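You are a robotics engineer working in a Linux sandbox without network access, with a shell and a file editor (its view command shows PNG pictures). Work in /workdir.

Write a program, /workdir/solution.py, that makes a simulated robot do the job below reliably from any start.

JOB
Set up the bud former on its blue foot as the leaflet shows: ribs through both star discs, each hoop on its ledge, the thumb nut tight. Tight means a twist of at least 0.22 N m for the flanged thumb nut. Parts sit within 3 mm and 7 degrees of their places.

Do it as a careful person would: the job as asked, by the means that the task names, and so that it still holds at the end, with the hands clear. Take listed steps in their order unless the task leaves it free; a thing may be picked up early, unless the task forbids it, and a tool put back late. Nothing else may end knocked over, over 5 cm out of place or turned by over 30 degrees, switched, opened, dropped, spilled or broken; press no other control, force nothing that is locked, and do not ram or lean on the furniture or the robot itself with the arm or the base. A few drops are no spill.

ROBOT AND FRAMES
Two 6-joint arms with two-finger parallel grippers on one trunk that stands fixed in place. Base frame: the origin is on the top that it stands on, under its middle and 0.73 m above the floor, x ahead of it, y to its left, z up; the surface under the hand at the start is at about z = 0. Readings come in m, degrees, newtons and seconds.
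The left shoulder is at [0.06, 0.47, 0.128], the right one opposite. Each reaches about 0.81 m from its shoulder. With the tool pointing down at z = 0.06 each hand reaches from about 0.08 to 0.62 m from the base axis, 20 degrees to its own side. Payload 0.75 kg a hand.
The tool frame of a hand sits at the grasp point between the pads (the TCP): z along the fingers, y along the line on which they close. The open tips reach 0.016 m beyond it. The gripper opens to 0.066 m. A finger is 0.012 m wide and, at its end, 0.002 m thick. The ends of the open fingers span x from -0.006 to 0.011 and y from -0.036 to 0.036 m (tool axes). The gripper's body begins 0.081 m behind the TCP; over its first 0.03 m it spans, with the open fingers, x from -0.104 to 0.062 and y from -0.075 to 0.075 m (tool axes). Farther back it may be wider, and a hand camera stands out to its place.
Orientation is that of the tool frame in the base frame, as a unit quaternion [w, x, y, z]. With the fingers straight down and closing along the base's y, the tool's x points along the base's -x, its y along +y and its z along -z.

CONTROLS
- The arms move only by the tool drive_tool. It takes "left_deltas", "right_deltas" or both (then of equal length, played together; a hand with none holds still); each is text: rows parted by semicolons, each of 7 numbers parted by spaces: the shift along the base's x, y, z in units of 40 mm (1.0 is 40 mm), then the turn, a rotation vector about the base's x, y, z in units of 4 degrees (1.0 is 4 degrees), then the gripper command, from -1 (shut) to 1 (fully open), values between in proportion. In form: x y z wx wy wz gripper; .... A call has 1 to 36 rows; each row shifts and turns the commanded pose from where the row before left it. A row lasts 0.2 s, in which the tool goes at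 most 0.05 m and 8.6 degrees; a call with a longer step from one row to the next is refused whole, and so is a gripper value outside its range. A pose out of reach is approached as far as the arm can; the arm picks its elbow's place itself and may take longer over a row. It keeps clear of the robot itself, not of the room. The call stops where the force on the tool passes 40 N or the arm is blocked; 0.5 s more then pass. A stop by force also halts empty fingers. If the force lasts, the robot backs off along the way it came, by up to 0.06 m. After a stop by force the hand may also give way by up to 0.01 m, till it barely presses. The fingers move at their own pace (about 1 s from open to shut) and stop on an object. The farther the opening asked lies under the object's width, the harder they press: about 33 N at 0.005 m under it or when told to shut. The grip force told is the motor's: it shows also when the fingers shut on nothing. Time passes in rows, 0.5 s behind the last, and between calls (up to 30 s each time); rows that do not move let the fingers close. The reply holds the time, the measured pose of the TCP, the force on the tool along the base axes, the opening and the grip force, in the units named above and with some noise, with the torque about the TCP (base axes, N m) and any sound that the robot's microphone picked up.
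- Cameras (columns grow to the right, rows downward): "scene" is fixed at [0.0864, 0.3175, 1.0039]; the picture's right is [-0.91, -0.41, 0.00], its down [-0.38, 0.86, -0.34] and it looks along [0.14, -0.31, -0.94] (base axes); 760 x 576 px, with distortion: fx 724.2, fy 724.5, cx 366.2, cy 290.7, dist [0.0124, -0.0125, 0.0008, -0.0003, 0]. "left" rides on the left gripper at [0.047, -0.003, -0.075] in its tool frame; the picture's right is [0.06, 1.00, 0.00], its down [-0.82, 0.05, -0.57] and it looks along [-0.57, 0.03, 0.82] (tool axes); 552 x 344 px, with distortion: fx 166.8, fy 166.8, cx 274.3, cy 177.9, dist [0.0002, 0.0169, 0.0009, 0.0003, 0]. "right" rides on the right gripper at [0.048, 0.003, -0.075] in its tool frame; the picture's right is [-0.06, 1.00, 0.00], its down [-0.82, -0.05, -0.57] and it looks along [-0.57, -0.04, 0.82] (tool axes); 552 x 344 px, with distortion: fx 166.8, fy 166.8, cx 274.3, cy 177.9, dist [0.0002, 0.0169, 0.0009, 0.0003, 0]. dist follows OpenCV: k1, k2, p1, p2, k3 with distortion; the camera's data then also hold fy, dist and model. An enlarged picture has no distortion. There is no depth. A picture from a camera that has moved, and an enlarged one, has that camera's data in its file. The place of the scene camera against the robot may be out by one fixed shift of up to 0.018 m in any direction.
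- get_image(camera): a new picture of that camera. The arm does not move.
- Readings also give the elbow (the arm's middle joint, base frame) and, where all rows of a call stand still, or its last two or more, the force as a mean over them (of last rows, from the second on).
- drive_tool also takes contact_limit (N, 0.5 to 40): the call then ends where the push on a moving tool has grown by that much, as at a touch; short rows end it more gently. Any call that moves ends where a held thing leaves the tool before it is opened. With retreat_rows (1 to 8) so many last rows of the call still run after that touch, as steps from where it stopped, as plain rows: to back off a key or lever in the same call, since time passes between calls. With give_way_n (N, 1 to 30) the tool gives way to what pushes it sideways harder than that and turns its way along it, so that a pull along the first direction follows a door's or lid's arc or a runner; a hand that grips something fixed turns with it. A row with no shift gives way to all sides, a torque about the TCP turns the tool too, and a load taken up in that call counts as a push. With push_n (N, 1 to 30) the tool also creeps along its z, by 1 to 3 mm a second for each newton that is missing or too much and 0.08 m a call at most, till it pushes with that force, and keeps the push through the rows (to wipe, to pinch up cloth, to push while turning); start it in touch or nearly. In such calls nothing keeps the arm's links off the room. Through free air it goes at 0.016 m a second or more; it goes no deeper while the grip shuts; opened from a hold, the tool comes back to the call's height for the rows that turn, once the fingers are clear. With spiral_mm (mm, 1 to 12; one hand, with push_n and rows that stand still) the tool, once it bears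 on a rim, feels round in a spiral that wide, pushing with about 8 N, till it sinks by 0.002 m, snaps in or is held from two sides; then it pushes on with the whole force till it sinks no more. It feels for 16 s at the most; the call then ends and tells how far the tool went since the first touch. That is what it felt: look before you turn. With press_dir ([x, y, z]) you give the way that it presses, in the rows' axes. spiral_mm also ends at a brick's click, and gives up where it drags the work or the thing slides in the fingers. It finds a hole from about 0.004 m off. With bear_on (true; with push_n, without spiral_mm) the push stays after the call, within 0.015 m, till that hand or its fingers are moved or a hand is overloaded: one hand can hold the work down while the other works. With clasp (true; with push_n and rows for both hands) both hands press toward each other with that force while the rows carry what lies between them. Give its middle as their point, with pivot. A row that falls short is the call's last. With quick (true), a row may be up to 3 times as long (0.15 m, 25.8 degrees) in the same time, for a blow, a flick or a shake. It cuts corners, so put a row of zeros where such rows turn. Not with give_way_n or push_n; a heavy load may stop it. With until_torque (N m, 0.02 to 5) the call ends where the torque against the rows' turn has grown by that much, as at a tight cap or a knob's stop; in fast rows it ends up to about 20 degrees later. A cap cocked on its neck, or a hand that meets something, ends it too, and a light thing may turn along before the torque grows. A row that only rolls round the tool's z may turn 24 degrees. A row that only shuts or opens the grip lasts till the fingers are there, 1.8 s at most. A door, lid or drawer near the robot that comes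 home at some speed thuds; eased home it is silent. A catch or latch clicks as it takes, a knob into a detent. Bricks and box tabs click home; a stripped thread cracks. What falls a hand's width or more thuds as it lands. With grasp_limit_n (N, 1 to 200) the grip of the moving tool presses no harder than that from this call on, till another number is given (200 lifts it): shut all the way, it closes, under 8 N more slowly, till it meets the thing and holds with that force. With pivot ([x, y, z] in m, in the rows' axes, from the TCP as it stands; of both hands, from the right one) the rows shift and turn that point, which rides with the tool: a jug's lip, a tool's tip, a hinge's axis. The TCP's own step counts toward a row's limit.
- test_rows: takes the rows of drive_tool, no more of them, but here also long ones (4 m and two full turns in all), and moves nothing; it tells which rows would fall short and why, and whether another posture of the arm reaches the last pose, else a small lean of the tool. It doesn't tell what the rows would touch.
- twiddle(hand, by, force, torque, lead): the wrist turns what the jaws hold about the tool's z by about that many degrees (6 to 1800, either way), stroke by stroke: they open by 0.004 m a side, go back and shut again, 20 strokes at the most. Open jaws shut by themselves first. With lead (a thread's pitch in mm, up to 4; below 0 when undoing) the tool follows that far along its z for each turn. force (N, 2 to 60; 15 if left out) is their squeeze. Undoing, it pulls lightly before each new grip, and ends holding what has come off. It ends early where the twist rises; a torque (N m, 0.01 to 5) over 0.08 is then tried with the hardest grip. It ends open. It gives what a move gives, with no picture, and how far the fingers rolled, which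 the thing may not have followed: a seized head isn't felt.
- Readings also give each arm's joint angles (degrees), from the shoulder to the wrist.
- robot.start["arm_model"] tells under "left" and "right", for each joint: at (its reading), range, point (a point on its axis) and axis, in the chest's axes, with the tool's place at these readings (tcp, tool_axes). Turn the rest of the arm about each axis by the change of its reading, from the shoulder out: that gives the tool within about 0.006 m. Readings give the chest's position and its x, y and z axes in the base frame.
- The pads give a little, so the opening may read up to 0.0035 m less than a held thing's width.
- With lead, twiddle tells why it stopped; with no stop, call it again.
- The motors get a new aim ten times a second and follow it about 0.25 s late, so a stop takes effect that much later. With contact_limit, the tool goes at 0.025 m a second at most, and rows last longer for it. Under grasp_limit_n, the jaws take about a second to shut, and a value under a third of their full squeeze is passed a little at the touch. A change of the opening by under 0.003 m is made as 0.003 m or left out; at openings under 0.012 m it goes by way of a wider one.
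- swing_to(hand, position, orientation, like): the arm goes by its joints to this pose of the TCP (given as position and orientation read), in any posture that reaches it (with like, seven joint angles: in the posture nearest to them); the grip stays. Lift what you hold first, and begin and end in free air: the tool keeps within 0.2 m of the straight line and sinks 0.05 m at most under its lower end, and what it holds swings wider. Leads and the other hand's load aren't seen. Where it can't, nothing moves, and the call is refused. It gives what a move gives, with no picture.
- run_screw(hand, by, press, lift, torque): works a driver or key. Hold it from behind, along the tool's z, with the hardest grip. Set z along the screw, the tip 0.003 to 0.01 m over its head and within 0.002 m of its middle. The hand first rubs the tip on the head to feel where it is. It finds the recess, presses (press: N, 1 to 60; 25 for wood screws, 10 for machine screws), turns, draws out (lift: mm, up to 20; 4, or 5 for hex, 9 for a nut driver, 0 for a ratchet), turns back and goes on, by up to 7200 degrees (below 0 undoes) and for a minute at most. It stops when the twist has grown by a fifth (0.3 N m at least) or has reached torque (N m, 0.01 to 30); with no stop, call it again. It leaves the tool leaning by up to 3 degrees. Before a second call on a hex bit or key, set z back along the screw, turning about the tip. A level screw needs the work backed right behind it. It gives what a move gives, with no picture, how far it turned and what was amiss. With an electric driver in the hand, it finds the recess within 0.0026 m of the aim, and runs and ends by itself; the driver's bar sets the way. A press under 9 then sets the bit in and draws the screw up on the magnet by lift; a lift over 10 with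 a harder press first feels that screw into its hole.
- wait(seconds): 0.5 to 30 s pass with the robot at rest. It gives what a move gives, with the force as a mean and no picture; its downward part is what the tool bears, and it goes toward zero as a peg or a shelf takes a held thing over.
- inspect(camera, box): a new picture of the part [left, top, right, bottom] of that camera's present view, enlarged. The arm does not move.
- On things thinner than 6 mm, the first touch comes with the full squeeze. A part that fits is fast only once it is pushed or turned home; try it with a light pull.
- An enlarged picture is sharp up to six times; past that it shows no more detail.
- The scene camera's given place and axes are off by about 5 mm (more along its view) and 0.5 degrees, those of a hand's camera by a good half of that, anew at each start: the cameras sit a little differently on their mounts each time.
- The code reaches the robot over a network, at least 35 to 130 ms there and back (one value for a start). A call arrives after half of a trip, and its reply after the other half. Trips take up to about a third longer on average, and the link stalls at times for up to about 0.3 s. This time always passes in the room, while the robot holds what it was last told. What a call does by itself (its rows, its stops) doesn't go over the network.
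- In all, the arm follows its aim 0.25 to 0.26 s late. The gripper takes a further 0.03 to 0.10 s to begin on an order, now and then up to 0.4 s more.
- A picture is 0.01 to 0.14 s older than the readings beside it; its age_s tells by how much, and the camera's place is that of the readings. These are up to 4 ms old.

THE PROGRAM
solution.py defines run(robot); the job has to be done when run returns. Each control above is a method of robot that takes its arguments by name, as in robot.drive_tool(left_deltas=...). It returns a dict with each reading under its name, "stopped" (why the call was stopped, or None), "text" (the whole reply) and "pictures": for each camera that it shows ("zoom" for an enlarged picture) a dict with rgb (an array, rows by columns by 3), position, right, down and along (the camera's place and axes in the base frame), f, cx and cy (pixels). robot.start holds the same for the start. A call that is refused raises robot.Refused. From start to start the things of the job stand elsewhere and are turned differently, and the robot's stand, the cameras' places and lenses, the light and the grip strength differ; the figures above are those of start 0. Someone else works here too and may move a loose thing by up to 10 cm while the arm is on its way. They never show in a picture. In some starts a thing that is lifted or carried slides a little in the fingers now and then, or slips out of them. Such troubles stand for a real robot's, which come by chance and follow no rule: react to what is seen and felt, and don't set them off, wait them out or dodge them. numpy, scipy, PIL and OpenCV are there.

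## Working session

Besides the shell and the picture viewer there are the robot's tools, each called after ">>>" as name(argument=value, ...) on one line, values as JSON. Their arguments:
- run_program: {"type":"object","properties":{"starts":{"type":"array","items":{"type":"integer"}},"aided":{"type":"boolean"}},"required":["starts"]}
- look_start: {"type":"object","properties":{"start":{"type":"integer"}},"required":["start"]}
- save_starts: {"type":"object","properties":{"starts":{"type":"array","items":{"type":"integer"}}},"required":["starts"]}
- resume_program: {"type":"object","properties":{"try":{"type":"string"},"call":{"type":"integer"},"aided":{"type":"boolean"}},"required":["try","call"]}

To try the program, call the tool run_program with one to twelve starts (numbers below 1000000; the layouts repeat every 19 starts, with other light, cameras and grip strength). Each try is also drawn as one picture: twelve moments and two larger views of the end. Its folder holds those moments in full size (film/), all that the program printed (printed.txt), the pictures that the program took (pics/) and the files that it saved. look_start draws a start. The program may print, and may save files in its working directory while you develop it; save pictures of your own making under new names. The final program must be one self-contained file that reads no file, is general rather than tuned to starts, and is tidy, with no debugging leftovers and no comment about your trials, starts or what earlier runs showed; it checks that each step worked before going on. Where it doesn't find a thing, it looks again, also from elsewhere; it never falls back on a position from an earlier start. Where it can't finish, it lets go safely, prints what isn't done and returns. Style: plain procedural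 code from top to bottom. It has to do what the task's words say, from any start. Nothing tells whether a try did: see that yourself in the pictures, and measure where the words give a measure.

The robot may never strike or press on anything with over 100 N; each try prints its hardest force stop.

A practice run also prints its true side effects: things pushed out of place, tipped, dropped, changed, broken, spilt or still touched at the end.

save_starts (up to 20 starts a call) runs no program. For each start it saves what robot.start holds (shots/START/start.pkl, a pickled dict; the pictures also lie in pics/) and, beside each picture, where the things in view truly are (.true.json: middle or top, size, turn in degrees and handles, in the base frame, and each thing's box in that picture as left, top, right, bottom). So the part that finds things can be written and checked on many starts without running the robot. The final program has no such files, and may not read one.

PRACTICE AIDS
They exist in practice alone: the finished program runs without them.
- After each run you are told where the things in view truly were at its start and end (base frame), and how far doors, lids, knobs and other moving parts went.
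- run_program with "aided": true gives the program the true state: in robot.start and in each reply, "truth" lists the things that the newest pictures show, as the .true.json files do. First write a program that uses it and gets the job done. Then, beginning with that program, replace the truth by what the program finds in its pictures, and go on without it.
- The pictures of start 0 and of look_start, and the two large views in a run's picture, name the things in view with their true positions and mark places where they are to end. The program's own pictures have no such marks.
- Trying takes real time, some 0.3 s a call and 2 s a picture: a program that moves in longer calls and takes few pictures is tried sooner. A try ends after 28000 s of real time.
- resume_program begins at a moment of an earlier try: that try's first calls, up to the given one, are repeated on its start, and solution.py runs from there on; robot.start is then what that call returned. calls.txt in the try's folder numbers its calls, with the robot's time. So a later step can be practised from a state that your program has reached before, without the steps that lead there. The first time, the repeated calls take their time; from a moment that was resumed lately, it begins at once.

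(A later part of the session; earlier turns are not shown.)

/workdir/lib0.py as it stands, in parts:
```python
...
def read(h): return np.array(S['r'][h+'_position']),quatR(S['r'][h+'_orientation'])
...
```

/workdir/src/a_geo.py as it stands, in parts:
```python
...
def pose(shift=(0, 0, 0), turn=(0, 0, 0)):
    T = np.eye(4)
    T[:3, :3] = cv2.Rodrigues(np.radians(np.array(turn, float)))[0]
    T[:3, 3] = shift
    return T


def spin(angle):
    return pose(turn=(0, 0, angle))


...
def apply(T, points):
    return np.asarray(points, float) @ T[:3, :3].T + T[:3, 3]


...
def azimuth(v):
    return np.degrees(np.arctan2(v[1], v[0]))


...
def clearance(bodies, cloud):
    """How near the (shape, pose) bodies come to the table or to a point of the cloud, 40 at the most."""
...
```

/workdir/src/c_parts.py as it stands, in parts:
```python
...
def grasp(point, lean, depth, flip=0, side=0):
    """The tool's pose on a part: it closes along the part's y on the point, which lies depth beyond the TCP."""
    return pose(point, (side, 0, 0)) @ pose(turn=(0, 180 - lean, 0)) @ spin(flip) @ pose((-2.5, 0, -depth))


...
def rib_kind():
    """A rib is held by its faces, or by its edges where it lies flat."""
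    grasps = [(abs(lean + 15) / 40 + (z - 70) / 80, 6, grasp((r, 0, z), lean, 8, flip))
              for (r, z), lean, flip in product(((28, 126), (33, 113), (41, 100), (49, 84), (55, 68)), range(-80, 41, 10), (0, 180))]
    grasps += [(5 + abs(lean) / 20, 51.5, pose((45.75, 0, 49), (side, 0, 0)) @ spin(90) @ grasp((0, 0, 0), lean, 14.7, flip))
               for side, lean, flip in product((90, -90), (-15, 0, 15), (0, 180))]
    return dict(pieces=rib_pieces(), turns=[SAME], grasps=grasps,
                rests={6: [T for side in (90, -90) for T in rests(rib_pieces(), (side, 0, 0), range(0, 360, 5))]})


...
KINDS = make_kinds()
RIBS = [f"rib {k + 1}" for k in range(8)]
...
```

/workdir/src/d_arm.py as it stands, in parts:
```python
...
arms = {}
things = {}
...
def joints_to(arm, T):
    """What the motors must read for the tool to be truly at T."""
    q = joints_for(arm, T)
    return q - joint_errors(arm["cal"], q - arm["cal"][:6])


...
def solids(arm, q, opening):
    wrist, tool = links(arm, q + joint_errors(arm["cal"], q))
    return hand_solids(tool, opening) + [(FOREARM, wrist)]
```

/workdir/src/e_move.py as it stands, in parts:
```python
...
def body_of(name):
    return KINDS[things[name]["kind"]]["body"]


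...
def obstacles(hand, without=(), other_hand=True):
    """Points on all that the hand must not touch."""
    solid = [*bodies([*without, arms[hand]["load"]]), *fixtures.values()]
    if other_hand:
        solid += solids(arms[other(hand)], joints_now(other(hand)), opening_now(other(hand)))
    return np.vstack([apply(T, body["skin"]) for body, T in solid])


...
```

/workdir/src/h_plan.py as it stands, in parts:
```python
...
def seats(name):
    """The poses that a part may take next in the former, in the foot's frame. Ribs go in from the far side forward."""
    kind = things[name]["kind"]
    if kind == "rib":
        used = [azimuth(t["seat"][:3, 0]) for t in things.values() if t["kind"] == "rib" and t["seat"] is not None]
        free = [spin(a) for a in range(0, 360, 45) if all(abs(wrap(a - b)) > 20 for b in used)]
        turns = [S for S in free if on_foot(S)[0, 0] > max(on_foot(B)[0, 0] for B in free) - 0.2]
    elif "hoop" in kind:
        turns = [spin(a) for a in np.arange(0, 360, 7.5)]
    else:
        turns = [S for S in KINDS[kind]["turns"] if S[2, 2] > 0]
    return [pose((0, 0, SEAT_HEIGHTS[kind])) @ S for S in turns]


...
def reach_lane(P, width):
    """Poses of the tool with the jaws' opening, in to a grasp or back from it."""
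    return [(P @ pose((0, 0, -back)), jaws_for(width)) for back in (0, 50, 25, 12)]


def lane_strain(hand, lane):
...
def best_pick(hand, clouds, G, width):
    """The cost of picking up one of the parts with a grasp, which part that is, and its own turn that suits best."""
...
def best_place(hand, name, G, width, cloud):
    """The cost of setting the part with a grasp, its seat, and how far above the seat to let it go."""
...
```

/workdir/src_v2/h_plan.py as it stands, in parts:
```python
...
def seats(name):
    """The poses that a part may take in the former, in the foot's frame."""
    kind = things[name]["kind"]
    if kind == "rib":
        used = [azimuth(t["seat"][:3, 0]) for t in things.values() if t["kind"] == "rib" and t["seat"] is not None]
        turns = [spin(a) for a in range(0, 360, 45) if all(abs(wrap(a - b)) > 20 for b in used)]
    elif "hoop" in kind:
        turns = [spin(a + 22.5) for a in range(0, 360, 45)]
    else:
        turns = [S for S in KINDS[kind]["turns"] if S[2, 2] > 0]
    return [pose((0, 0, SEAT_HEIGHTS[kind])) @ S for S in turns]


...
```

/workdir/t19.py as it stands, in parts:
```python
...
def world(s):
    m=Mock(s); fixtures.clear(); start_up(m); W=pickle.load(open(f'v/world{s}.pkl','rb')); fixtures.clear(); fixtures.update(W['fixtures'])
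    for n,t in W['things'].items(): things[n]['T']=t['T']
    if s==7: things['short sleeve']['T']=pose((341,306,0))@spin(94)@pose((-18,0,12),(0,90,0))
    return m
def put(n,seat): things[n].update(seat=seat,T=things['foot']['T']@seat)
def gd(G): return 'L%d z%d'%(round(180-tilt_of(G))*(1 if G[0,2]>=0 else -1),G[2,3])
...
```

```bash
            views = [look_at(hand, name, poses, doubt + 8)] + side_views(name, before)
        T, share = sight_in_all(views, name, poses, doubt, spread)
        log("hold", swing, share, gap(SAME, inv(pads) @ T @ inv(before) @ pads), opening_now(hand))
        if share > best_share + 0.06:
            best, best_share = T, share
        if best_share > enough:
            break
    if best_share < 0.4:
        raise Trouble(f"the camera does not make out the {name} in the fingers")
    arm["hold"] = inv(tool_pose(hand)) @ best


def take(hand, name, turn, G, width):
    """Close the fingers on a part, guided by the hand's camera."""
    arm, T = arms[hand], things[name]["T"] @ turn
    arm["width"] = width
    set_jaws(hand, jaws_for(width))
    travel(hand, joints_to(arm, T @ G @ pose((0, 0, -50))))
    for back, doubt, within in ((18, 10, 3), (0, 3, (1 if "disc" in name else 1.3, 1.8, 1.8))):
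        view = look_at(hand, name, [T], doubt + 6)
        seen, share = sight(view, name, [T], doubt, (doubt, doubt, doubt / 2, 0.7, 0.7, 2))
        log("see", name, share, gap(T, seen))
        if share < 0.55:
            lose(name)
            raise Trouble(f"the {name} is not where it was")
        T = things[name]["T"] = seen
        land(hand, T @ G @ pose((0, 0, -back)), within, T @ G @ pose((0, 0, -back - 9)), PADS[:3, 3])
    set_jaws(hand, 0)
    log("shut", opening_now(hand), state["readings"][hand + "_finger_force"], gap(tool_pose(hand), T @ G))
    if not holding(hand):
        raise Trouble(f"the fingers missed the {name}")
    hold = inv(tool_pose(hand)) @ squared([view], things[name]["kind"], T)
    hold[1, 3] += inv(G)[1, 3] - hold[1, 3]
    arm.update(load=name, hold=hold)


def let_go(hand):
    """Ease off, open the fingers and draw them back."""
    arm = arms[hand]
    if arm["load"]:
        things[arm["load"]]["T"], arm["load"] = part_pose(hand), None
    follow(hand, [joints_now(hand)] * 2, False)
    set_jaws(hand, jaws_for(arm["width"]))
    glide(hand, tool_pose(hand) @ pose((0, 0, -45)), 4, False)


def carry(hand, poses, pace):
    """Bring the held part straight through the poses."""
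    stops = [tool_pose(hand)] + [T @ inv(arms[hand]["hold"]) for T in poses]
    follow(hand, [joints_now(hand)] + [q for A, B in zip(stops, stops[1:]) for q in line(hand, A, B, pace)[1:]], False)


def lift_clear(hand):
    """Lift the held part out of whatever it stands in, the former included."""
    name, T = arms[hand]["load"], part_pose(hand)
    x, y, z = apply(inv(things["foot"]["T"]), T[:3, 3])
    if name in RIBS and np.hypot(x, y) < 40 and z < 70:
        up = pose(max(PLATE_TOP + 20 - z, 0) * Z) @ T
        carry(hand, [up, up @ pose((42 - np.hypot(x, y), 0, 0))], 3)
    elif name not in RIBS and np.hypot(x, y) < 15 and z < ROD_TOP + 14:
        carry(hand, [pose((ROD_TOP + 14 - z) * Z) @ T], 4)
    elif z < 150:
        carry(hand, [pose(32 * Z) @ T], 4)


def pick(names, whim):
    hand, (name, turn), G, width = plan_pick(names, whim)
    park(other(hand))
    take(hand, name, turn, G, width)
    lift_clear(hand)
    check_hold(hand)
    return hand


def hand_over(giver):
    """Pass the held part to the other hand in the air."""
    arm, name, taker = arms[giver], arms[giver]["load"], other(giver)
    cost, plan = plan_handover(giver, name, inv(arm["hold"]), arm["width"], placings(taker, name))
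    if plan is None:
        raise Trouble(f"the hands cannot pass the {name}")
    log("HANDOVER", name, giver, cost, plan[0][:3, 3])
    park(taker)
    travel(giver, joints_to(arm, plan[0] @ inv(arm["hold"])))
    check_hold(giver)
    things[name]["T"] = part_pose(giver)
    take(taker, name, *plan[1:])
    let_go(giver)
    check_hold(taker)
    park(giver)
    return taker


def put_down(hand):
    """Lower the held part, as it hangs, to a free place on the table and let it go."""
    arm, name, T = arms[hand], arms[hand]["load"], part_pose(hand)
    cloud, hull, options = obstacles(hand), KINDS[things[name]["kind"]]["hull"], []
    low = min(apply(P, body["corners"])[:, 2].min() for body, P in [(hull, T), *hand_solids(tool_pose(hand), FULL_OPENING)])
    for place, turn in product(table_grid(40), range(0, 360, 45)):
        P = pose(place + 2 * Z) @ spin(turn) @ pose((-T[0, 3], -T[1, 3], -low)) @ T
        if clearance([(hull, pose(30 * Z) @ P)], cloud + 30 * Z) > 25:
            lane = reach_lane(P @ inv(arm["hold"]), arm["width"]) + [(pose(40 * Z) @ P @ inv(arm["hold"]), arm["width"])]
            options.append((norm(P[:3, 3] - T[:3, 3]) / 100, lane, cloud, P))
    P = best_lane(hand, options)[1]
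    if P is None:
        raise Trouble(f"there is no free place for the {name}")
    travel(hand, joints_to(arm, pose(40 * Z) @ P @ inv(arm["hold"])))
    carry(hand, [P], 3)
    let_go(hand)
    lose(name)
E
cat > src/j_set.py <<'E'


# ---------------------------------------------------------------- setting parts

TAB = np.array([33.0, 0, 0])
NUT_PITCH = 1.25


def post_observer(hand, seat):
    """A hand's camera sees its rib only edge on, so bring the other hand to where it sees most of it from the side."""
    eye, S, name = other(hand), on_foot(seat), arms[hand]["load"]
    arm, target, best = arms[eye], apply(S, (30, 0, 50)), (0, None)
    work = [b for T in way_in("rib", S, 0) for b in solids(arms[hand], joints_to(arms[hand], T @ inv(arms[hand]["hold"])), 16)]
    cloud = np.vstack([obstacles(eye, (), False)] + [apply(T, body["skin"]) for body, T in work])
    for turn, tilt in product(range(-90, 91, 15), (50, 65, 80)):
        q = joints_to(arm, gazing(arm, target, 300, turn, tilt))
        if strain(arm, q) < 3 and room(eye, q, cloud) > 30:
            view = dict(state["lenses"][eye], T=eye_pose(arm, q, arm["cal"]))
            points, _ = seen_edges(view, [(body_of(name), S @ pose((0, 0, 14)))], bodies([name]) + work[4:8])
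            best = min(best, (-(points[:, 2] < 90).sum() * (0.3 + abs(unit(target - view["T"][:3, 3]) @ S[:3, 1])), q), key=cheapness)
    log("observer", best[0])
    if best[1] is not None:
        travel(eye, best[1])
        state["observer"] = eye


def land_part(hand, T, within, back, point=(0, 0, 0)):
    grasp_pose = inv(arms[hand]["hold"])
    land(hand, T @ grasp_pose, within, T @ pose(back) @ grasp_pose, apply(arms[hand]["hold"], point))


def sway_about(hand, T, sway):
    """Circle the held part twice about the pose T, by shifts and turns in its own axes."""
    arm, t = arms[hand], np.linspace(0, 4 * np.pi, 21)
    swing = np.stack([np.cos(t), np.sin(t), 0 * t, np.sin(t / 2), 0 * t, np.sin(t / 2)], 1) * sway
    swing *= np.clip(4 - np.abs(2 * t / np.pi - 4), 0, 1)[:, None]
    follow(hand, [joints_now(hand)] + [joints_to(arm, T @ pose(s[:3], s[3:]) @ inv(arm["hold"])) for s in swing], False)


def feed(hand, goal, sway):
    """Push the held part down to the goal. Where it catches, sway it ever wider under a light push."""
    size, last, caught = 0.4, np.inf, np.inf
    for _ in range(40):
        left = part_pose(hand)[2, 3] - goal[2, 3]
        log("feed", left, gap(part_pose(hand), goal), np.array(state["readings"][hand + "_contact_force"]))
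        if left < 2:
            return
        if last - left > 1.5:
            carry(hand, [pose(max(left - 8, -3) * Z) @ goal], 3)
        elif size < 4.5 or caught - left > 4:
            size, caught = 1.2 if caught - left > 4 else size + 0.8, left
            log("sway", size)
            sway_about(hand, pose((left - 8) * Z) @ goal, size * sway)
        else:
            break
        last = left
    raise Trouble(f"the {arms[hand]['load']} does not go on")


def at_height(seat, z):
    return on_foot(pose((z - seat[2, 3]) * Z) @ seat)


def thread_on(hand, seat, drop):
    """Put the held part over the rod's tip and on down to just above its seat. The nut stays on the tip."""
    name = arms[hand]["load"]
    lowest = seat[2, 3] + max(drop, 0 if name == "nut" else 4 if name in HOOPS else 12)
    entry = max(SQUARE_TOP - 10, lowest)
    sight_foot(hand, rod(20, 90, ROD_TOP))
    land_part(hand, at_height(seat, ROD_TOP + 4), 1.5, 9 * Z)
    feed(hand, at_height(seat, entry), np.array([1, 1, 0, 0, 0, 1.2 if "disc" in name else 0]))
    for z in np.linspace(entry, lowest, int((entry - lowest + 10) / 20) + 1)[1:]:
        carry(hand, [at_height(seat, z)], 3)
        log("down", gap(part_pose(hand), at_height(seat, z)))
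        if part_pose(hand)[2, 3] - z > 11:
            break
    check_hold(hand)


def rib_pose(seat, out, side, up=20, lean=0, yaw=0):
    """A rib off its seat: outward, sideways and upward, leaning out and turned about its inner edge."""
    return on_foot(seat) @ pose((20 + out, side, up + 20), (0, lean, 0)) @ spin(yaw) @ pose((-20, 0, -20))


def rib_offset(hand, seat, point):
    return apply(inv(on_foot(seat)) @ part_pose(hand), point) - point


def enter_slot(hand, seat, disc, view):
    """Lead the rib's inner edge into a disc's slot: one corner first, swept across the slot's mouth."""
    radius, D = KINDS[disc]["body"]["corners"][:, 0].max(), things[disc]["T"]
    T, share = sight(view, disc, [D @ spin(a) for a in range(-4, 5)], 1, (0.3, 0.3, 0.3, 0.2, 0.2, 1))
    middle = np.radians(gap(D, T)[5]) * radius if share > 0.6 and len(pending("rib")) == 8 else 0
    edge = np.array([20, 0, SEAT_HEIGHTS[disc] - PLATE_TOP - 16])
    mouth, yaw = radius - 20 - 0.07 * (edge[2] - 20), 10 if disc == "wide disc" else 5
    for side in middle + np.array([0, 1.5, -1.5, 3, -3]):
        land_part(hand, rib_pose(seat, mouth + 4, side - 2, 20, 4, yaw), (2, 1, 3), 9 * X, edge)
        carry(hand, [rib_pose(seat, mouth - 1.5, side - 2, 20, 4, yaw), rib_pose(seat, mouth - 4.5, side + 3, 20, 4, yaw),
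                     rib_pose(seat, mouth - 7, side, 20, 4)], 1)
        check_hold(hand)
        log("entered", disc, side, radius - 20 - rib_offset(hand, seat, edge)[0])
        if rib_offset(hand, seat, edge)[0] < radius - 23:
            return
        carry(hand, [rib_pose(seat, mouth + 8, side, 20, 4)], 3)
    raise Trouble(f"the rib does not go into the {disc}")


def enter_socket(hand, seat):
    """Set the rib's tab down, each time where the socket is likeliest to be after the misses so far, till it sinks in."""
    grid = np.mgrid[-4:4.1:0.2, -3:3.1:0.2].reshape(2, -1).T
    odds = np.exp(-0.5 * ((grid / (1.3, 0.9)) ** 2).sum(1))
    for hop in range(12):
        out, side = max(grid, key=lambda g: odds @ np.exp(-norm(grid - g) ** 2))
        carry(hand, [rib_pose(seat, out, side, 16), rib_pose(seat, out, side, 3)], 2)
        if hop % 2 and rib_offset(hand, seat, TAB)[2] > 8:
            sway_about(hand, rib_pose(seat, out, side, 4), np.array([1.5, 1.5, 0, 0, 0, 0]))
        check_hold(hand)
        at = rib_offset(hand, seat, TAB)
        log("hop", hop, out, side, at)
        if at[2] < 8:
            carry(hand, [rib_pose(seat, *at[:2], -1)], 2)
            return
        odds *= 1 - 0.8 * np.exp(-0.5 * (norm(grid - at[:2]) / 0.5) ** 2)
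        carry(hand, [rib_pose(seat, *at[:2], 19)], 3)
    raise Trouble("the rib does not go into its socket")


def slot_in(hand, seat):
    """Slide the held rib sideways into both discs' slots, and then down into its socket."""
    sight_foot(hand, rod(50, 14, 120))
    check_hold(hand)
    view = picture(hand, apply(on_foot(seat), block(0, 45, -25, 25, 36, 104)), 5)
    for disc in ("wide disc", "narrow disc"):
        enter_slot(hand, seat, disc, view)
    carry(hand, [rib_pose(seat, 1, 0)], 2)
    check_hold(hand)
    enter_socket(hand, seat)


def confirm(hand, name, seat):
    """See whether a part that was let go has come to rest on its seat, or has stuck on the way."""
    for top in (seat[2, 3], seat[2, 3] + 24 if name in RIBS else ROD_TOP):
        heights = np.arange(seat[2, 3], top + 1, 4)
        view = sight_foot(hand, rod(15, seat[2, 3] - 10, top + 40) if name not in RIBS + HOOPS else rod(60, 50, ROD_TOP))
        views = [view] + side_views(name, on_foot(seat))
        T, share = sight_in_all(views, name, [at_height(seat, z) for z in heights], 4, (2, 2, 3, 2, 2, 3))
        off = gap(on_foot(seat), T)
        log("SET", name, share, off)
        if share > 0.55 and norm(off[:3]) < 3.5 and norm(off[3:5]) < 3.5:
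            things[name]["seat"] = seat
            return
    things[name]["T"] = T
    if share < 0.55:
        lose(name)
    raise Trouble(f"the {name} is not in its place")


def set_part(hand, seat, drop):
    arm, name = arms[hand], arms[hand]["load"]
    log("PLACE", name, hand, "drop", drop, azimuth(on_foot(seat)[:3, 0]))
    park(other(hand))
    travel(hand, joints_to(arm, way_in(things[name]["kind"], on_foot(seat), 0)[0] @ inv(arm["hold"])))
    try:
        if name in RIBS:
            post_observer(hand, seat)
            slot_in(hand, seat)
        else:
            check_hold(hand)
            thread_on(hand, seat, drop)
    except Trouble as trouble:
        log("TROUBLE", trouble)
        if holding(hand):
            raise
    let_go(hand)
    confirm(hand, name, seat)
    state["observer"] = None


def over_nut(hand, height, twist, back=0):
    """The tool's pose in which the wrist's twist alone turns the nut: upright, or as nearly so as the arm reaches."""
    arm, knob = arms[hand], apply(things["foot"]["T"], (height + 13) * Z)
    for lean in np.arange(0, 8, 0.5):
        T = pose(knob) @ spin(azimuth(knob - arm["shoulder"])) @ pose(turn=(0, 180 - lean - back / 2, 0)) @ pose((0, 0, -10 - back))
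        if joints_to(arm, T)[2] > 18:
            break
    return T @ spin(twist)


def twist_now(hand):
    """The torque with which the thing in the fingers resists being screwed on."""
    return -np.array(state["readings"][hand + "_torque"]) @ tool_pose(hand)[:3, 2]


def screw_on(hand, height):
    """Turn the nut by three quarters of a turn, or till it bears and then a little more. Returns the twist reached."""
    arm, roll = arms[hand], np.eye(6)[5]
    ends = [joints_to(arm, over_nut(hand, height - NUT_PITCH * (twist + 135) / 360, twist)) for twist in (-135, 135)]
    try:
        drive(hand, [q + lag(q, roll) for q in np.linspace(*ends, 36 if height > RIB_TOP + 3 else 108)], until_torque=0.25)
        return 0
    except Trouble as trouble:
        log("STOP", trouble, height, twist_now(hand))
        if not holding(hand):
            raise
    q, twists = joints_now(hand), [0, 0]
    for more in range(1, 10):
        drive(hand, [q + lag(q, roll) + more * roll] * 3)
        twists.append(twist_now(hand))
        if min(twists[-2:]) > 0.33:
            break
    log("twists", np.array(twists))
    return sorted(twists)[-2]


def tighten():
    """Screw the nut down stroke by stroke, till it lies on the ribs and holds a twist well over the one asked for."""
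    nut, hand = things["nut"], nearest_hand(things["foot"]["T"][:3, 3])
    arm, height, twist = arms[hand], nut["seat"][2, 3], 0
    arm["width"] = 29
    park(other(hand))
    set_jaws(hand, jaws_for(29))
    travel(hand, joints_to(arm, over_nut(hand, height, -135, 28)))
    for _ in range(24):
        poses = [at_height(nut["seat"], z) @ spin(a) for z in np.arange(RIB_TOP, ROD_TOP, 3) for a in (0, 10, 20)]
        seat, nut["seat"] = nut["seat"], None
        T, share = sight(sight_foot(hand, rod(45, 110, 185)), "nut", poses, 3, (1, 1, 2, 1, 1, 5))
        log("NUT", share, gap(things["foot"]["T"], T))
        if share < 0.45:
            lose("nut")
            raise Trouble("the nut is not on the rod")
        height = np.clip(apply(inv(things["foot"]["T"]), T[:3, 3])[2], RIB_TOP, SEAT_HEIGHTS["nut"])
        nut["seat"] = pose((height - seat[2, 3]) * Z) @ seat
        if twist > 0.28 and height < RIB_TOP + 2:
            return
        land(hand, over_nut(hand, height, -135), (2, 2.5, 2.5), over_nut(hand, height, -135, 12), PADS[:3, 3])
        set_jaws(hand, 0)
        if not holding(hand):
            raise Trouble("the fingers missed the nut")
        twist = screw_on(hand, height)
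        follow(hand, [joints_now(hand)] * 2, False)
        set_jaws(hand, jaws_for(29))
        follow(hand, list(np.linspace(joints_now(hand), joints_to(arm, over_nut(hand, height, -135)), 36)), False)
        glide(hand, over_nut(hand, height, -135, 20), 4, False)
    raise Trouble("the nut does not come tight")
E
cat > src/k_run.py <<'E'


# ---------------------------------------------------------------- the job

STEPS = ["short sleeve", "wide disc", "long sleeve", "narrow disc"] + 8 * ["rib"] + HOOPS + ["nut"]


def install(kind, mishaps):
    """Set one part of a kind, going on from however things are. A hand that cannot set its part passes it on."""
    hand = next((h for h in arms if arms[h]["load"]), None)
    if hand and mishaps % 3 == 0:
        put_down(hand)
    if not any(arm["load"] for arm in arms.values()):
        find_again(pending(kind))
        names = [name for name in pending(kind) if not missing([name])]
        if not names:
            raise Trouble(f"the {kind} is nowhere to be seen")
        hand = pick(names, min(mishaps, 3))
    for _ in range(4):
        arm = arms[hand]
        placing = best_place(hand, arm["load"], inv(arm["hold"]), arm["width"], obstacles(hand, (), False))[1]
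        if placing:
            return set_part(hand, *placing)
        hand = hand_over(hand)
    raise Trouble(f"no hand can set the {kind}")


def draw_back():
    """Bring both hands into free air, each with its part if it still holds one."""
    state["observer"] = None
    for hand in sorted(arms, key=lambda h: arms[h]["load"] is not None):
        name = arms[hand]["load"]
        if name and holding(hand):
            lift_clear(hand)
        elif name or room(hand, joints_now(hand), obstacles(hand)) < 15:
            let_go(hand)
            if name:
                lose(name)


def do_step(kind):
    """Do one step of the leaflet. After a mishap the hands draw back and have another go."""
    left = len(pending(kind))
    for mishaps in range(9):
        try:
            if mishaps:
                draw_back()
                find_foot(min(arms, key=lambda h: (arms[h]["load"] is not None, h != nearest_hand(things["foot"]["T"][:3, 3]))))
            if len(pending(kind)) == left:
                install(kind, mishaps)
            if kind == "nut":
                tighten()
            return
        except (Trouble, state["robot"].Refused) as trouble:
            log("TROUBLE", trouble)
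            print(f"Mishap: {trouble}")
    raise Trouble(f"the step with the {kind} keeps failing")


def stand_down():
    """Put down whatever is still held and bring both hands clear."""
    for _ in range(3):
        try:
            draw_back()
            for hand in arms:
                if arms[hand]["load"]:
                    put_down(hand)
                park(hand)
            return
        except (Trouble, state["robot"].Refused) as trouble:
            print(f"Mishap: {trouble}")


def run(robot):
    start_up(robot)
    steps = list(STEPS)
    try:
        survey()
        while steps:
            checkpoint(steps[0])
            do_step(steps[0])
            steps.pop(0)
    except (Trouble, robot.Refused) as trouble:
        print(f"Giving up: {trouble}")
    stand_down()
    print("Not done: " + ", ".join(steps) if steps else "The bud former is set up and its nut is tight.")
E
python3 - <<'E'
def sub(f,a,b):
    s=open(f).read(); assert a in s,(f,a); open(f,'w').write(s.replace(a,b,1))
f='/workdir/src/f_look.py'
sub(f,'''def vantage(hand''','''def gazing(arm, target, distance, turn, tilt, roll=0):
    """The tool's pose whose camera looks at the target: turned from the arm's own side, tilted from above, and rolled."""
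    gaze = spin(azimuth(target - arm["shoulder"]) + turn) @ pose(turn=(0, 180 - tilt, 0)) @ spin(roll)
    return pose(target) @ gaze @ pose((0, 0, -distance), (0, 10, 0)) @ pose(-arm["mount"][:3, 3])


def vantage(hand''')
sub(f,'''"""A free posture whose camera looks at the target about as asked: turned from the arm's own side, and tilted."""''','''"""A free posture whose camera looks at the target about as asked."""''')
sub(f,'''        gaze = spin(azimuth(target - arm["shoulder"]) + turn + a) @ pose(turn=(0, 180 - tilt - b, 0))
        T = pose(target) @ gaze @ spin(roll) @ pose((0, 0, -far * distance), (0, 10, 0)) @ pose(-arm["mount"][:3, 3])
        q = joints_to(arm, T)
''','''        q = joints_to(arm, gazing(arm, target, far * distance, turn + a, tilt + b, roll))
''')
sub(f,"sorted(options, key=lambda o: o[0])","sorted(options, key=cheapness)")
E
cat > t19.py <<'E'
from dev import *
QUIET[0]=True
def world(s):
    m=Mock(s); fixtures.clear(); start_up(m); W=pickle.load(open(f'v/world{s}.pkl','rb')); fixtures.clear(); fixtures.update(W['fixtures'])
    for n,t in W['things'].items(): things[n]['T']=t['T']
    if s==7: things['short sleeve']['T']=pose((341,306,0))@spin(94)@pose((-18,0,12),(0,90,0))
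    return m
def put(n,seat): things[n].update(seat=seat,T=things['foot']['T']@seat)
def gd(G): return 'L%d z%d'%(round(180-tilt_of(G))*(1 if G[0,2]>=0 else -1),G[2,3])
def step(kind):
    t0=time.time()
    hand,(n,S),G,w=plan_pick(pending(kind),0); txt='%s %s %s'%(n[0]+n.split()[-1][:1],hand[0],gd(G))
    for k in range(4):
        c,pl=best_place(hand,n,G,w,obstacles(hand,[n],False))
        if pl: break
        c,p=plan_handover(hand,n,G,w,placings(other(hand),n)); hand=other(hand); G,w=p[2:]; txt+=' => %s c%.0f'%(gd(G),c)
    put(n,pl[0]); return txt+' c%.1f a%d d%d %.0fs'%(c,azimuth(on_foot(pl[0])[:3,0]),pl[1],time.time()-t0)
if __name__=='__main__':
  for s in map(int,sys.argv[1:]):
    world(s); t0=time.time()
    out=[step(k) for k in STEPS]
    print(s,things['foot']['T'][:2,3].round(),round(time.time()-t0),'s\n  '+' | '.join(out),flush=True)
E
(timeout 550 python3 t19.py 0 1 2 > /tmp/a.txt 2>&1 &  timeout 550 python3 t19.py 10 7 4 > /tmp/b.txt 2>&1; wait); cat /tmp/a.txt /tmp/b.txt
```

```text
Traceback (most recent call last):
  File "/workdir/t19.py", line 21, in <module>
    out=[step(k) for k in STEPS]
         ~~~~^^^
  File "/workdir/t19.py", line 17, in step
    put(n,pl[0]); return txt+' c%.1f a%d d%d %.0fs'%(c,azimuth(on_foot(pl[0])[:3,0]),pl[1],time.time()-t0)
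          ~~^^^
TypeError: 'NoneType' object is not subscriptable
10 [365.  21.] 156 s
  ss l L60 z31 c1.3 a15 d8 7s | wd l L30 z13 c0.2 a-89 d0 2s | ls l L30 z49 c0.6 a-89 d0 9s | nd l L20 z15 c0.1 a-179 d0 1s | r8 l L20 z134 c1.7 a0 d0 0s | r6 l L-10 z91 c0.8 a45 d0 2s | r1 r L-30 z92 c1.6 a-44 d0 1s | r5 l L-20 z92 c0.4 a90 d0 2s | r3 r L-50 z133 c1.9 a-89 d0 1s | r4 l L-20 z92 c0.5 a135 d0 2s | r2 r L-50 z133 c2.3 a-134 d0 1s | r7 l L10 z75 => L90 z46 c36 => L-20 z74 c1 c0.2 a-179 d0 7s | lh r L15 z11 c1.2 a157 d8 24s | mh r L-21 z10 c2.0 a165 d8 36s | sh r L15 z11 c2.8 a157 d16 61s | nn l L10 z23 c0.6 a-59 d0 1s
7 [323. -31.] 165 s
  ss l L60 z31 c1.7 a0 d0 9s | wd l L30 z13 c0.3 a-89 d0 2s | ls l L30 z49 c0.6 a-89 d0 11s | nd l L20 z15 c0.2 a-179 d0 1s | r8 l L30 z134 c2.0 a0 d0 1s | r4 r L-30 z92 c0.6 a-44 d0 2s | r6 l L-10 z91 c1.0 a45 d0 1s | r7 l L-10 z91 c0.8 a90 d0 2s | r1 r L-20 z92 c0.5 a-89 d0 1s | r5 l L-20 z92 c0.4 a135 d0 2s | r2 r L-20 z92 c0.5 a-134 d0 1s | r3 r L-20 z92 c0.6 a-179 d0 1s | lh r L15 z11 c1.2 a112 d8 21s | mh r L0 z11 c3.2 a157 d24 38s | sh r L15 z11 c2.5 a157 d16 71s | nn r L0 z23 c1.3 a-59 d0 0s
4 [322.  18.] 190 s
  ss l L50 z32 c1.8 a0 d16 9s | wd l L30 z15 c0.5 a-89 d8 5s | ls l L20 z49 c0.6 a-89 d0 10s | nd l L10 z15 c0.1 a-179 d0 1s | r8 l L10 z134 c1.1 a0 d0 1s | r1 r L-40 z75 c0.4 a-44 d0 2s | r7 l L-20 z92 c1.1 a45 d0 1s | r6 l L-20 z92 c0.4 a90 d0 2s | r2 r L-30 z92 c0.5 a-89 d0 1s | r5 l L-20 z92 c0.4 a135 d0 2s | r4 r L-40 z133 c1.9 a-134 d0 1s | r3 l L-20 z92 c0.6 a-179 d0 1s | lh r L15 z11 c1.2 a157 d8 23s | mh r L15 z11 c2.1 a157 d8 42s | sh r L24 z10 c2.4 a157 d16 87s | nn l L20 z23 c0.2 a-59 d0 1s
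```

```bash
cd /workdir && python3 - <<'E'
def sub(f,a,b):
    s=open(f).read(); assert a in s,(f,a); open(f,'w').write(s.replace(a,b,1))
sub('src/h_plan.py',"turns = [spin(a) for a in np.arange(0, 360, 7.5)]","turns = [spin(a + 22.5) for a in range(0, 360, 45)]")
sub('src/c_parts.py','''    grasps += [(5 + abs(lean) / 20, 51.5''','''    grasps += [(2, 6, grasp((29, 0, z), lean, 8, flip)) for z, lean, flip in product((126, 105), (50, 65, 80, 95), (0, 180))]
    grasps += [(5 + abs(lean) / 20, 51.5''')
E
cat > t29.py <<'E'
from t19 import *
for s in map(int,sys.argv[1:]):
    world(s); F=things['foot']['T']; print('layout',s,F[:2,3].round(),'rack x',[round(things[r]['T'][0,3]) for r in RIBS], 'y',round(things[RIBS[0]]['T'][1,3]))
    for n in ['short sleeve','wide disc','long sleeve','narrow disc']: put(n,seats(n)[0])
    gs=KINDS['rib']['grasps']
    picks={}
    for h in arms:
        cl={n:obstacles(h,[n],False) for n in RIBS}
        picks[h]=np.array([[best_pick(h,{n:cl[n]},G,w)[0] for n in RIBS] for c,w,G in gs])
    for k,a in enumerate((0,-45,45,-90,90,-135,135,180)):
        seat=pose((0,0,16))@spin(a); row=[]
        n=RIBS[k]
        import builtins; g=best_place.__globals__; old=g['seats']; g['seats']=lambda n:[seat]
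        for h in arms:
            cl=obstacles(h,[n],False)
            pl=np.array([c+best_place(h,n,G,w,cl)[0] for c,w,G in gs])
            tot=(pl[:,None]+picks[h]).min(0)
            row.append('%s place %.1f (%2d) by rib %s'%(h[0],pl.min(),np.isfinite(pl).sum(),' '.join('%3.0f'%v if v<99 else '  -' for v in tot)))
        g['seats']=old
        print('%5d'%a,' | '.join(row),flush=True)
        put(n,seat)
E
sed -i 's/    out=\[step(k) for k in STEPS\]/    out=[]\n    for k in STEPS:\n        try: out.append(step(k))\n        except Exception as e: out.append("FAIL %s %r"%(k,e)); n=pending(k)[0]; put(n,seats(n)[0])/' t19.py
(timeout 550 python3 t19.py 0 1 2 10 > /tmp/a.txt 2>&1 &  timeout 550 python3 t29.py 0 1 10 > /tmp/b.txt 2>&1; wait); cat /tmp/a.txt /tmp/b.txt
```

```text
0 [325. -31.] 94 s
  ss r L50 z32 c1.8 a0 d16 11s | wd l L30 z13 c0.4 a-89 d0 4s | ls l L30 z49 c0.6 a-89 d0 12s | nd l L20 z15 c0.2 a-179 d0 1s | r8 l L30 z134 c2.1 a0 d0 1s | r4 r L-30 z92 c0.6 a-44 d0 3s | r6 l L-10 z91 c1.1 a45 d0 1s | r5 l L-20 z92 c0.4 a90 d0 2s | r1 r L-30 z92 c0.5 a-89 d0 2s | r3 l L-20 z92 c0.4 a135 d0 3s | r2 r L-20 z92 c0.5 a-134 d0 1s | FAIL rib TypeError("'NoneType' object is not subscriptable") | lh r L15 z11 c1.2 a112 d8 8s | mh r L0 z11 c3.2 a157 d24 13s | sh r L15 z11 c2.5 a157 d16 19s | nn l L20 z23 c0.3 a-89 d0 1s
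1 [323. -29.] 77 s
  ss r L50 z32 c1.8 a135 d8 10s | wd l L30 z13 c0.3 a-89 d0 3s | ls l L30 z49 c0.6 a-89 d0 11s | nd l L20 z15 c0.2 a-179 d0 1s | r8 l L30 z134 c2.0 a0 d0 1s | r2 r L-30 z76 c0.2 a-44 d0 3s | r3 l L-20 z74 c0.4 a45 d0 1s | r4 r L-30 z73 c0.2 a-89 d0 2s | r7 l L-10 z91 c0.8 a90 d0 1s | r5 r L-30 z76 c0.3 a-134 d0 2s | r6 l L-20 z92 c0.4 a135 d0 1s | FAIL rib Trouble('no hand can take the rib 1') | lh r L15 z11 c1.2 a112 d8 8s | mh r L0 z11 c3.2 a157 d24 13s | sh r L0 z11 c3.4 a157 d24 18s | nn r L0 z23 c1.4 a-89 d0 0s
2 [319. -29.] 64 s
  ss l L60 z31 c1.3 a-14 d8 8s | wd l L30 z13 c0.3 a-89 d0 2s | ls l L30 z49 c0.6 a-89 d0 9s | nd l L20 z15 c0.2 a-179 d0 1s | r8 l L30 z134 c1.9 a0 d0 1s | r1 l L-30 z73 c0.4 a45 d0 2s | r2 r L-40 z75 c0.3 a-44 d0 1s | r7 r L-30 z76 c0.2 a-89 d0 2s | r6 l L-20 z92 c0.4 a90 d0 1s | r3 r L-30 z76 c0.3 a-134 d0 2s | r4 l L-20 z90 c0.8 a135 d0 1s | r5 r L-20 z76 c0.3 a-179 d0 1s | lh r L24 z10 c0.8 a-157 d8 8s | mh r L15 z11 c2.1 a157 d8 10s | sh r L0 z11 c3.4 a157 d24 15s | nn r L0 z23 c1.3 a-59 d0 1s
10 [365.  21.] 61 s
  ss l L60 z31 c1.3 a15 d8 6s | wd l L30 z13 c0.2 a-89 d0 1s | ls l L30 z49 c0.6 a-89 d0 8s | nd l L20 z15 c0.1 a-179 d0 1s | r8 l L20 z134 c1.7 a0 d0 0s | r6 l L-10 z91 c0.8 a45 d0 1s | r1 r L-30 z92 c1.6 a-44 d0 1s | r5 l L-20 z92 c0.4 a90 d0 2s | r3 r L-50 z133 c1.9 a-89 d0 1s | r4 l L-20 z92 c0.5 a135 d0 1s | r2 r L-50 z133 c2.3 a-134 d0 1s | r7 l L0 z92 => L95 z106 c35 => L-20 z74 c1 c0.2 a-179 d0 6s | lh r L15 z11 c1.2 a157 d8 7s | mh r L0 z11 c3.6 a157 d24 11s | sh r L15 z11 c2.8 a157 d16 13s | nn l L10 z23 c0.6 a-59 d0 1s
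layout 0 [325. -31.] rack x [234, 270, 306, 342, 378, 414, 450, 486] y 158
    0 l place 3.9 ( 8) by rib   4   4   4   4   4   4   4   4 | r place 2.2 (17) by rib   -   -   -   -   -   -   -   -
  -45 l place inf ( 0) by rib   -   -   -   -   -   -   -   - | r place 0.3 (45) by rib   2   2   2   2   2   4   2   2
   45 l place 1.1 ( 9) by rib   3   3   3   3   3   4   -   - | r place inf ( 0) by rib   -   -   -   -   -   -   -   -
  -90 l place inf ( 0) by rib   -   -   -   -   -   -   -   - | r place 0.3 (42) by rib   2   2   2   2   2   4   2   3
   90 l place 0.6 (46) by rib   2   2   2   3   3   3   -   - | r place inf ( 0) by rib   -   -   -   -   -   -   -   -
 -135 l place inf ( 0) by rib   -   -   -   -   -   -   -   - | r place 0.4 (42) by rib   2   2   2   2   2   5   3   4
  135 l place 0.4 (45) by rib   2   2   2   3   3   4   -   - | r place 1.0 ( 9) by rib   3   4   4   5   -   -   -   -
  180 l place 0.4 (21) by rib   2   3   3   3   3   3   -   - | r place 0.3 (23) by rib   2   2   2   2   2   4   3   -
layout 1 [323. -29.] rack x [74, 110, 146, 181, 217, 253, 289, 325] y 137
    0 l place 3.8 ( 8) by rib   -   -   -   -   -   4   4   4 | r place 2.3 (17) by rib   -   -   -   -   -   -   -   -
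  -45 l place inf ( 0) by rib   -   -   -   -   -   -   -   - | r place 0.3 (33) by rib   -   2   1   1   2   2   2   2
   45 l place 0.5 (35) by rib   -   2   2   2   2   3   3   3 | r place inf ( 0) by rib   -   -   -   -   -   -   -   -
  -90 l place inf ( 0) by rib   -   -   -   -   -   -   -   - | r place 0.3 (42) by rib   -   2   1   1   2   2   2   2
   90 l place 0.7 (11) by rib   -   3   3   3   3   3   3   3 | r place inf ( 0) by rib   -   -   -   -   -   -   -   -
 -135 l place inf ( 0) by rib   -   -   -   -   -   -   -   - | r place 0.4 (42) by rib   -   2   2   2   2   2   2   2
  135 l place 0.4 (45) by rib   -   2   2   2   2   3   3   3 | r place 1.1 ( 7) by rib   -   4   4   3   4   4   5   -
  180 l place 0.3 (20) by rib   -   1   1   1   2   3   3   3 | r place 0.3 (22) by rib   -   2   1   1   2   2   2   2
layout 10 [365.  21.] rack x [280, 316, 352, 388, 424, 460, 496, 532] y 206
    0 l place 3.3 (10) by rib   3   3   3   3   3   3   4   4 | r place 4.3 ( 8) by rib   -   -   -   -   -   -   -   -
  -45 l place inf ( 0) by rib   -   -   -   -   -   -   -   - | r place 1.2 (31) by rib   3   5   6   -   -   -   -   -
   45 l place 1.0 ( 9) by rib   3   3   2   3   3   3   -   - | r place inf ( 0) by rib   -   -   -   -   -   -   -   -
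  -90 l place inf ( 0) by rib   -   -   -   -   -   -   -   - | r place 0.3 (43) by rib   2   4   5   -   -   -   -   -
   90 l place 0.3 (45) by rib   2   2   2   2   3   3   -   - | r place inf ( 0) by rib   -   -   -   -   -   -   -   -
 -135 l place inf ( 0) by rib   -   -   -   -   -   -   -   - | r place 0.4 (36) by rib   2   5   5   -   -   -   -   -
  135 l place 0.4 (29) by rib   2   2   2   2   3   -   -   - | r place inf ( 0) by rib   -   -   -   -   -   -   -   -
  180 l place 0.3 (35) by rib   2   2   2   2   3   3   -   - | r place 0.3 (31) by rib   2   4   5   -   -   -   -   -
```

```bash
cd /workdir && cat > t31.py <<'E'
from t19 import *
for s in map(int,sys.argv[1:]):
    world(s); F=things['foot']['T']; print('layout',s,F[:2,3].round(),'rack x',[round(things[r]['T'][0,3]) for r in RIBS], 'y',round(things[RIBS[0]]['T'][1,3]))
    for n in ['short sleeve','wide disc','long sleeve','narrow disc']: put(n,seats(n)[0])
    gs=KINDS['rib']['grasps']
    picks={}
    for h in arms:
        cl={n:obstacles(h,[n],False) for n in RIBS}
        picks[h]=np.array([[best_pick(h,{n:cl[n]},G,w)[0] for n in RIBS] for c,w,G in gs])
    for k,a in enumerate((0,-45,45,-90,90,-135,135,180)):
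        seat=pose((0,0,16))@spin(a); row=[]
        n=RIBS[0]
        g=best_place.__globals__; old=g['seats']; g['seats']=lambda n:[seat]
        for nb in ((),(45,-45)):
          tot=[];pls=[]
          for h in arms:
            cl=np.vstack([obstacles(h,[n],False)]+[apply(F@seat@spin(b),body_of(n)['skin']) for b in nb])
            pl=np.array([c+best_place(h,n,G,w,cl)[0] for c,w,G in gs]); pls.append('%s %4.1f(%2d)'%(h[0],pl.min(),np.isfinite(pl).sum()))
            tot.append((pl[:,None]+picks[h]).min(0))
          row.append('%s %s'%(' '.join(pls),' '.join('%3.0f'%v if v<99 else '  -' for v in np.min(tot,0))))
        g['seats']=old
        print('%5d'%a,' | '.join(row),flush=True)
E
cat > t32.py <<'E'
from t19 import *
world(1); n='rib 1'; T=things[n]['T']
for r in RIBS[1:]: things[r]['T']=None
print(T[:3,3],azimuth(T[:3,0]))
for h in arms:
    cl=obstacles(h,[n],False)
    for c,w,G in KINDS['rib']['grasps']:
        lane=reach_lane(T@G,w)+[(pose((0,0,z))@T@G,w) for z in (0,30)]
        st=lane_strain(h,lane); q=joints_to(arms[h],T@G)
        if G[2,3]>100 and abs(q[5])<170:
            cs=[min(clearance([solids(arms[h],joints_to(arms[h],P),o)[k]],cl) for P,o in lane) for k in range(4)]
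            print(h,gd(G),round(st,1),q.round(),np.round(cs))
E
(timeout 550 python3 t31.py 10 0 > /tmp/a.txt 2>&1 &  timeout 550 python3 t32.py > /tmp/b.txt 2>&1; wait); cat /tmp/a.txt; grep -v -E "L-[5-8]0" /tmp/b.txt | awk '{ $1=$1; print }' | grep -E "z13|z12|^\[" | head -60
```

```text
layout 10 [365.  21.] rack x [280, 316, 352, 388, 424, 460, 496, 532] y 206
    0 l  3.3(10) r  4.3( 8)   3   3   3   3   3   3   4   4 | l  inf( 0) r  inf( 0)   -   -   -   -   -   -   -   -
  -45 l  3.2( 3) r  1.2(31)   3   3   3   3   3   3   3   4 | l  inf( 0) r  1.2(31)   3   5   6   -   -   -   -   -
   45 l  0.7(16) r  3.6( 2)   2   2   2   2   2   3   -   - | l  1.1( 9) r  inf( 0)   3   3   3   3   3   3   -   -
  -90 l  3.2( 7) r  0.2(49)   2   3   3   3   3   3   3   4 | l  inf( 0) r  0.3(43)   2   4   5   -   -   -   -   -
   90 l  0.5(19) r  3.7( 8)   1   1   1   1   2   2   3   - | l  0.8(10) r  inf( 0)   2   2   2   2   3   3   -   -
 -135 l  2.6( 8) r  0.2(40)   2   3   4   4   4   4   4   4 | l  inf( 0) r  0.4(36)   2   5   5   -   -   -   -   -
  135 l  0.5(12) r  inf( 0)   1   1   1   1   1   2   3   - | l  0.8( 7) r  inf( 0)   2   2   2   2   3   -   -   -
  180 l  0.2(45) r  0.3(35)   1   1   1   1   2   2   3   - | l  0.3(35) r  0.3(31)   2   2   2   2   3   3   -   -
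layout 0 [325. -31.] rack x [234, 270, 306, 342, 378, 414, 450, 486] y 158
    0 l  3.9( 8) r  2.2(17)   4   4   4   4   4   4   4   4 | l  inf( 0) r  inf( 0)   -   -   -   -   -   -   -   -
  -45 l  3.5( 3) r  0.3(62)   2   2   2   2   2   3   2   2 | l  inf( 0) r  0.3(45)   2   2   2   2   2   4   2   2
   45 l  0.9(12) r  2.5( 6)   3   3   3   3   3   3   -   - | l  1.2( 9) r  inf( 0)   3   3   3   3   3   4   -   -
  -90 l  3.5( 6) r  0.2(53)   2   2   2   2   2   3   2   3 | l  inf( 0) r  0.3(42)   2   2   2   2   2   4   2   3
   90 l  0.5(18) r  2.4(13)   2   2   2   2   2   2   6   - | l  0.8(11) r  inf( 0)   3   3   3   3   3   3   -   -
 -135 l  4.2( 3) r  0.2(48)   2   2   2   2   2   3   3   4 | l  inf( 0) r  0.4(42)   2   2   2   2   2   5   3   4
  135 l  0.5(17) r  1.0(22)   2   2   2   2   2   2   6   - | l  0.8(10) r  1.4( 6)   3   3   3   3   3   4   -   -
  180 l  0.3(26) r  0.2(34)   2   2   2   2   2   3   3   - | l  0.4(21) r  0.3(23)   2   2   2   2   2   3   3   -
[ 73.95 137.08 12.23] -84.38474250776734
left L-40 z130 inf [-87. 42. 60. -2. 118. -2.] [ 40. 19. -21. 8.]
left L-30 z131 0.9 [-87. 35. 67. -1. 108. -2.] [ 40. 19. -21. 7.]
left L-20 z132 0.4 [-87. 28. 75. -1. 97. -2.] [ 40. 19. -21. 6.]
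left L-10 z133 0.2 [-87. 21. 83. -0. 86. -3.] [ 40. 27. -21. 8.]
left L0 z134 0.1 [-87. 14. 91. 0. 75. -3.] [ 40. 37. -20. 27.]
left L10 z134 0.1 [-88. 8. 99. 1. 63. -4.] [40. 40. -9. 40.]
left L20 z134 inf [-88. 2. 107. 2. 51. -5.] [40. 40. 0. 40.]
left L30 z134 inf [-89. -3. 116. 3. 38. -6.] [40. 40. 15. 40.]
left L40 z133 inf [-89. -7. 124. 7. 24. -10.] [40. 40. 33. 40.]
left L40 z130 inf [-89. -8. 125. 8. 24. 169.] [40 40 40 40]
left L-10 z120 0.2 [-87. 22. 83. -0. 84. -3.] [ 40. 22. -21. 6.]
left L0 z121 0.1 [-87. 16. 92. 0. 73. -3.] [ 40. 33. -21. 23.]
left L10 z121 0.1 [-88. 9. 100. 1. 61. -4.] [ 40. 40. -11. 40.]
left L20 z121 inf [-88. 4. 108. 2. 48. -5.] [40. 40. -4. 40.]
left L30 z121 inf [-88. -1. 116. 4. 35. -6.] [40. 40. 11. 40.]
left L40 z120 inf [-89. -5. 124. 8. 21. -11.] [40. 40. 30. 40.]
left L50 z133 inf [-90. -10. 131. 24. 10. -28.] [40 40 40 40]
left L50 z129 inf [-90. -10. 132. 27. 9. 150.] [40 40 40 40]
left L65 z131 inf [ -91. -9. 141. 162. 18. -165.] [40. 40. 40. 23.]
left L65 z127 inf [-91. -8. 142. 163. 19. 14.] [40. 40. 38. 24.]
left L80 z124 inf [-91. 2. 149. 171. 51. 4.] [ 40. 40. -5. -15.]
left L95 z122 inf [-91. 21. 150. 173. 86. 1.] [ 40. 40. -3. -15.]
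right L-40 z130 inf [ 86. 32. 77. 11. 33. 163.] [ 40. 19. -21. 5.]
right L-40 z133 0.3 [ 86. 32. 75. 11. 34. -16.] [ 19. 40. -21. 4.]
right L-30 z131 inf [ 87. 36. 65. 6. 49. 168.] [ 40. 19. -21. 4.]
right L-30 z134 0.2 [ 87. 37. 64. 6. 50. -11.] [ 19. 40. -21. 3.]
right L-20 z134 0.2 [87. 44. 49. 3. 67. -9.] [ 19. 40. -21. 1.]
right L-10 z134 1.0 [88. 54. 29. 1. 87. -8.] [31. 40. -8. -2.]
right L0 z134 inf [ 88. 69. 0. -0. 110. -7.] [ 27. 40. -12. -5.]
right L10 z133 inf [ 89. 71. 0. -1. 119. -7.] [ 14. 40. -17. -10.]
right L20 z132 inf [ 89. 72. 0. -3. 127. -8.] [ 8. 40. -20. -14.]
right L30 z131 inf [ 89. 74. 0. -4. 135. -8.] [ 5. 27. -23. -18.]
right L40 z130 inf [ 90. 77. 0. -6. 143. -9.] [ 3. 30. -25. -20.]
right L-40 z120 0.4 [ 86. 32. 78. 12. 31. -18.] [ 19. 40. -21. 4.]
right L-30 z121 0.2 [ 87. 36. 67. 6. 47. -12.] [ 19. 40. -21. 4.]
right L-20 z121 0.2 [87. 43. 53. 3. 64. -9.] [ 19. 40. -21. 1.]
right L-10 z121 0.6 [88. 52. 35. 1. 83. -8.] [ 27. 40. -12. -2.]
right L0 z121 inf [ 88. 70. 0. -0. 109. -7.] [ 28. 40. -11. -4.]
right L10 z120 inf [ 89. 72. 0. -1. 118. -7.] [ 15. 40. -15. -9.]
right L50 z133 inf [ 90. 79. 0. -9. 151. 169.] [ 36. 2. -29. -23.]
right L50 z129 inf [ 90. 79. 0. -9. 150. -11.] [ 2. 36. -25. -23.]
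right L65 z131 inf [ 90. 82. 0. -16. 162. 163.] [ 40. 0. -29. -26.]
right L65 z127 inf [ 90. 83. 0. -16. 161. -17.] [ 0. 40. -27. -25.]
right L80 z129 inf [ 90. 86. 0. -39. 172. 141.] [ 38. -1. -28. -27.]
right L80 z124 inf [ 90. 87. 0. -37. 171. -38.] [ -1. 35. -26. -27.]
right L95 z127 inf [ 90. 90. 0. -130. 173. 51.] [ 34. -1. -23. -27.]
right L95 z122 inf [ 90. 91. 0. -127. 173. -127.] [ -1. 33. -29. -28.]
```

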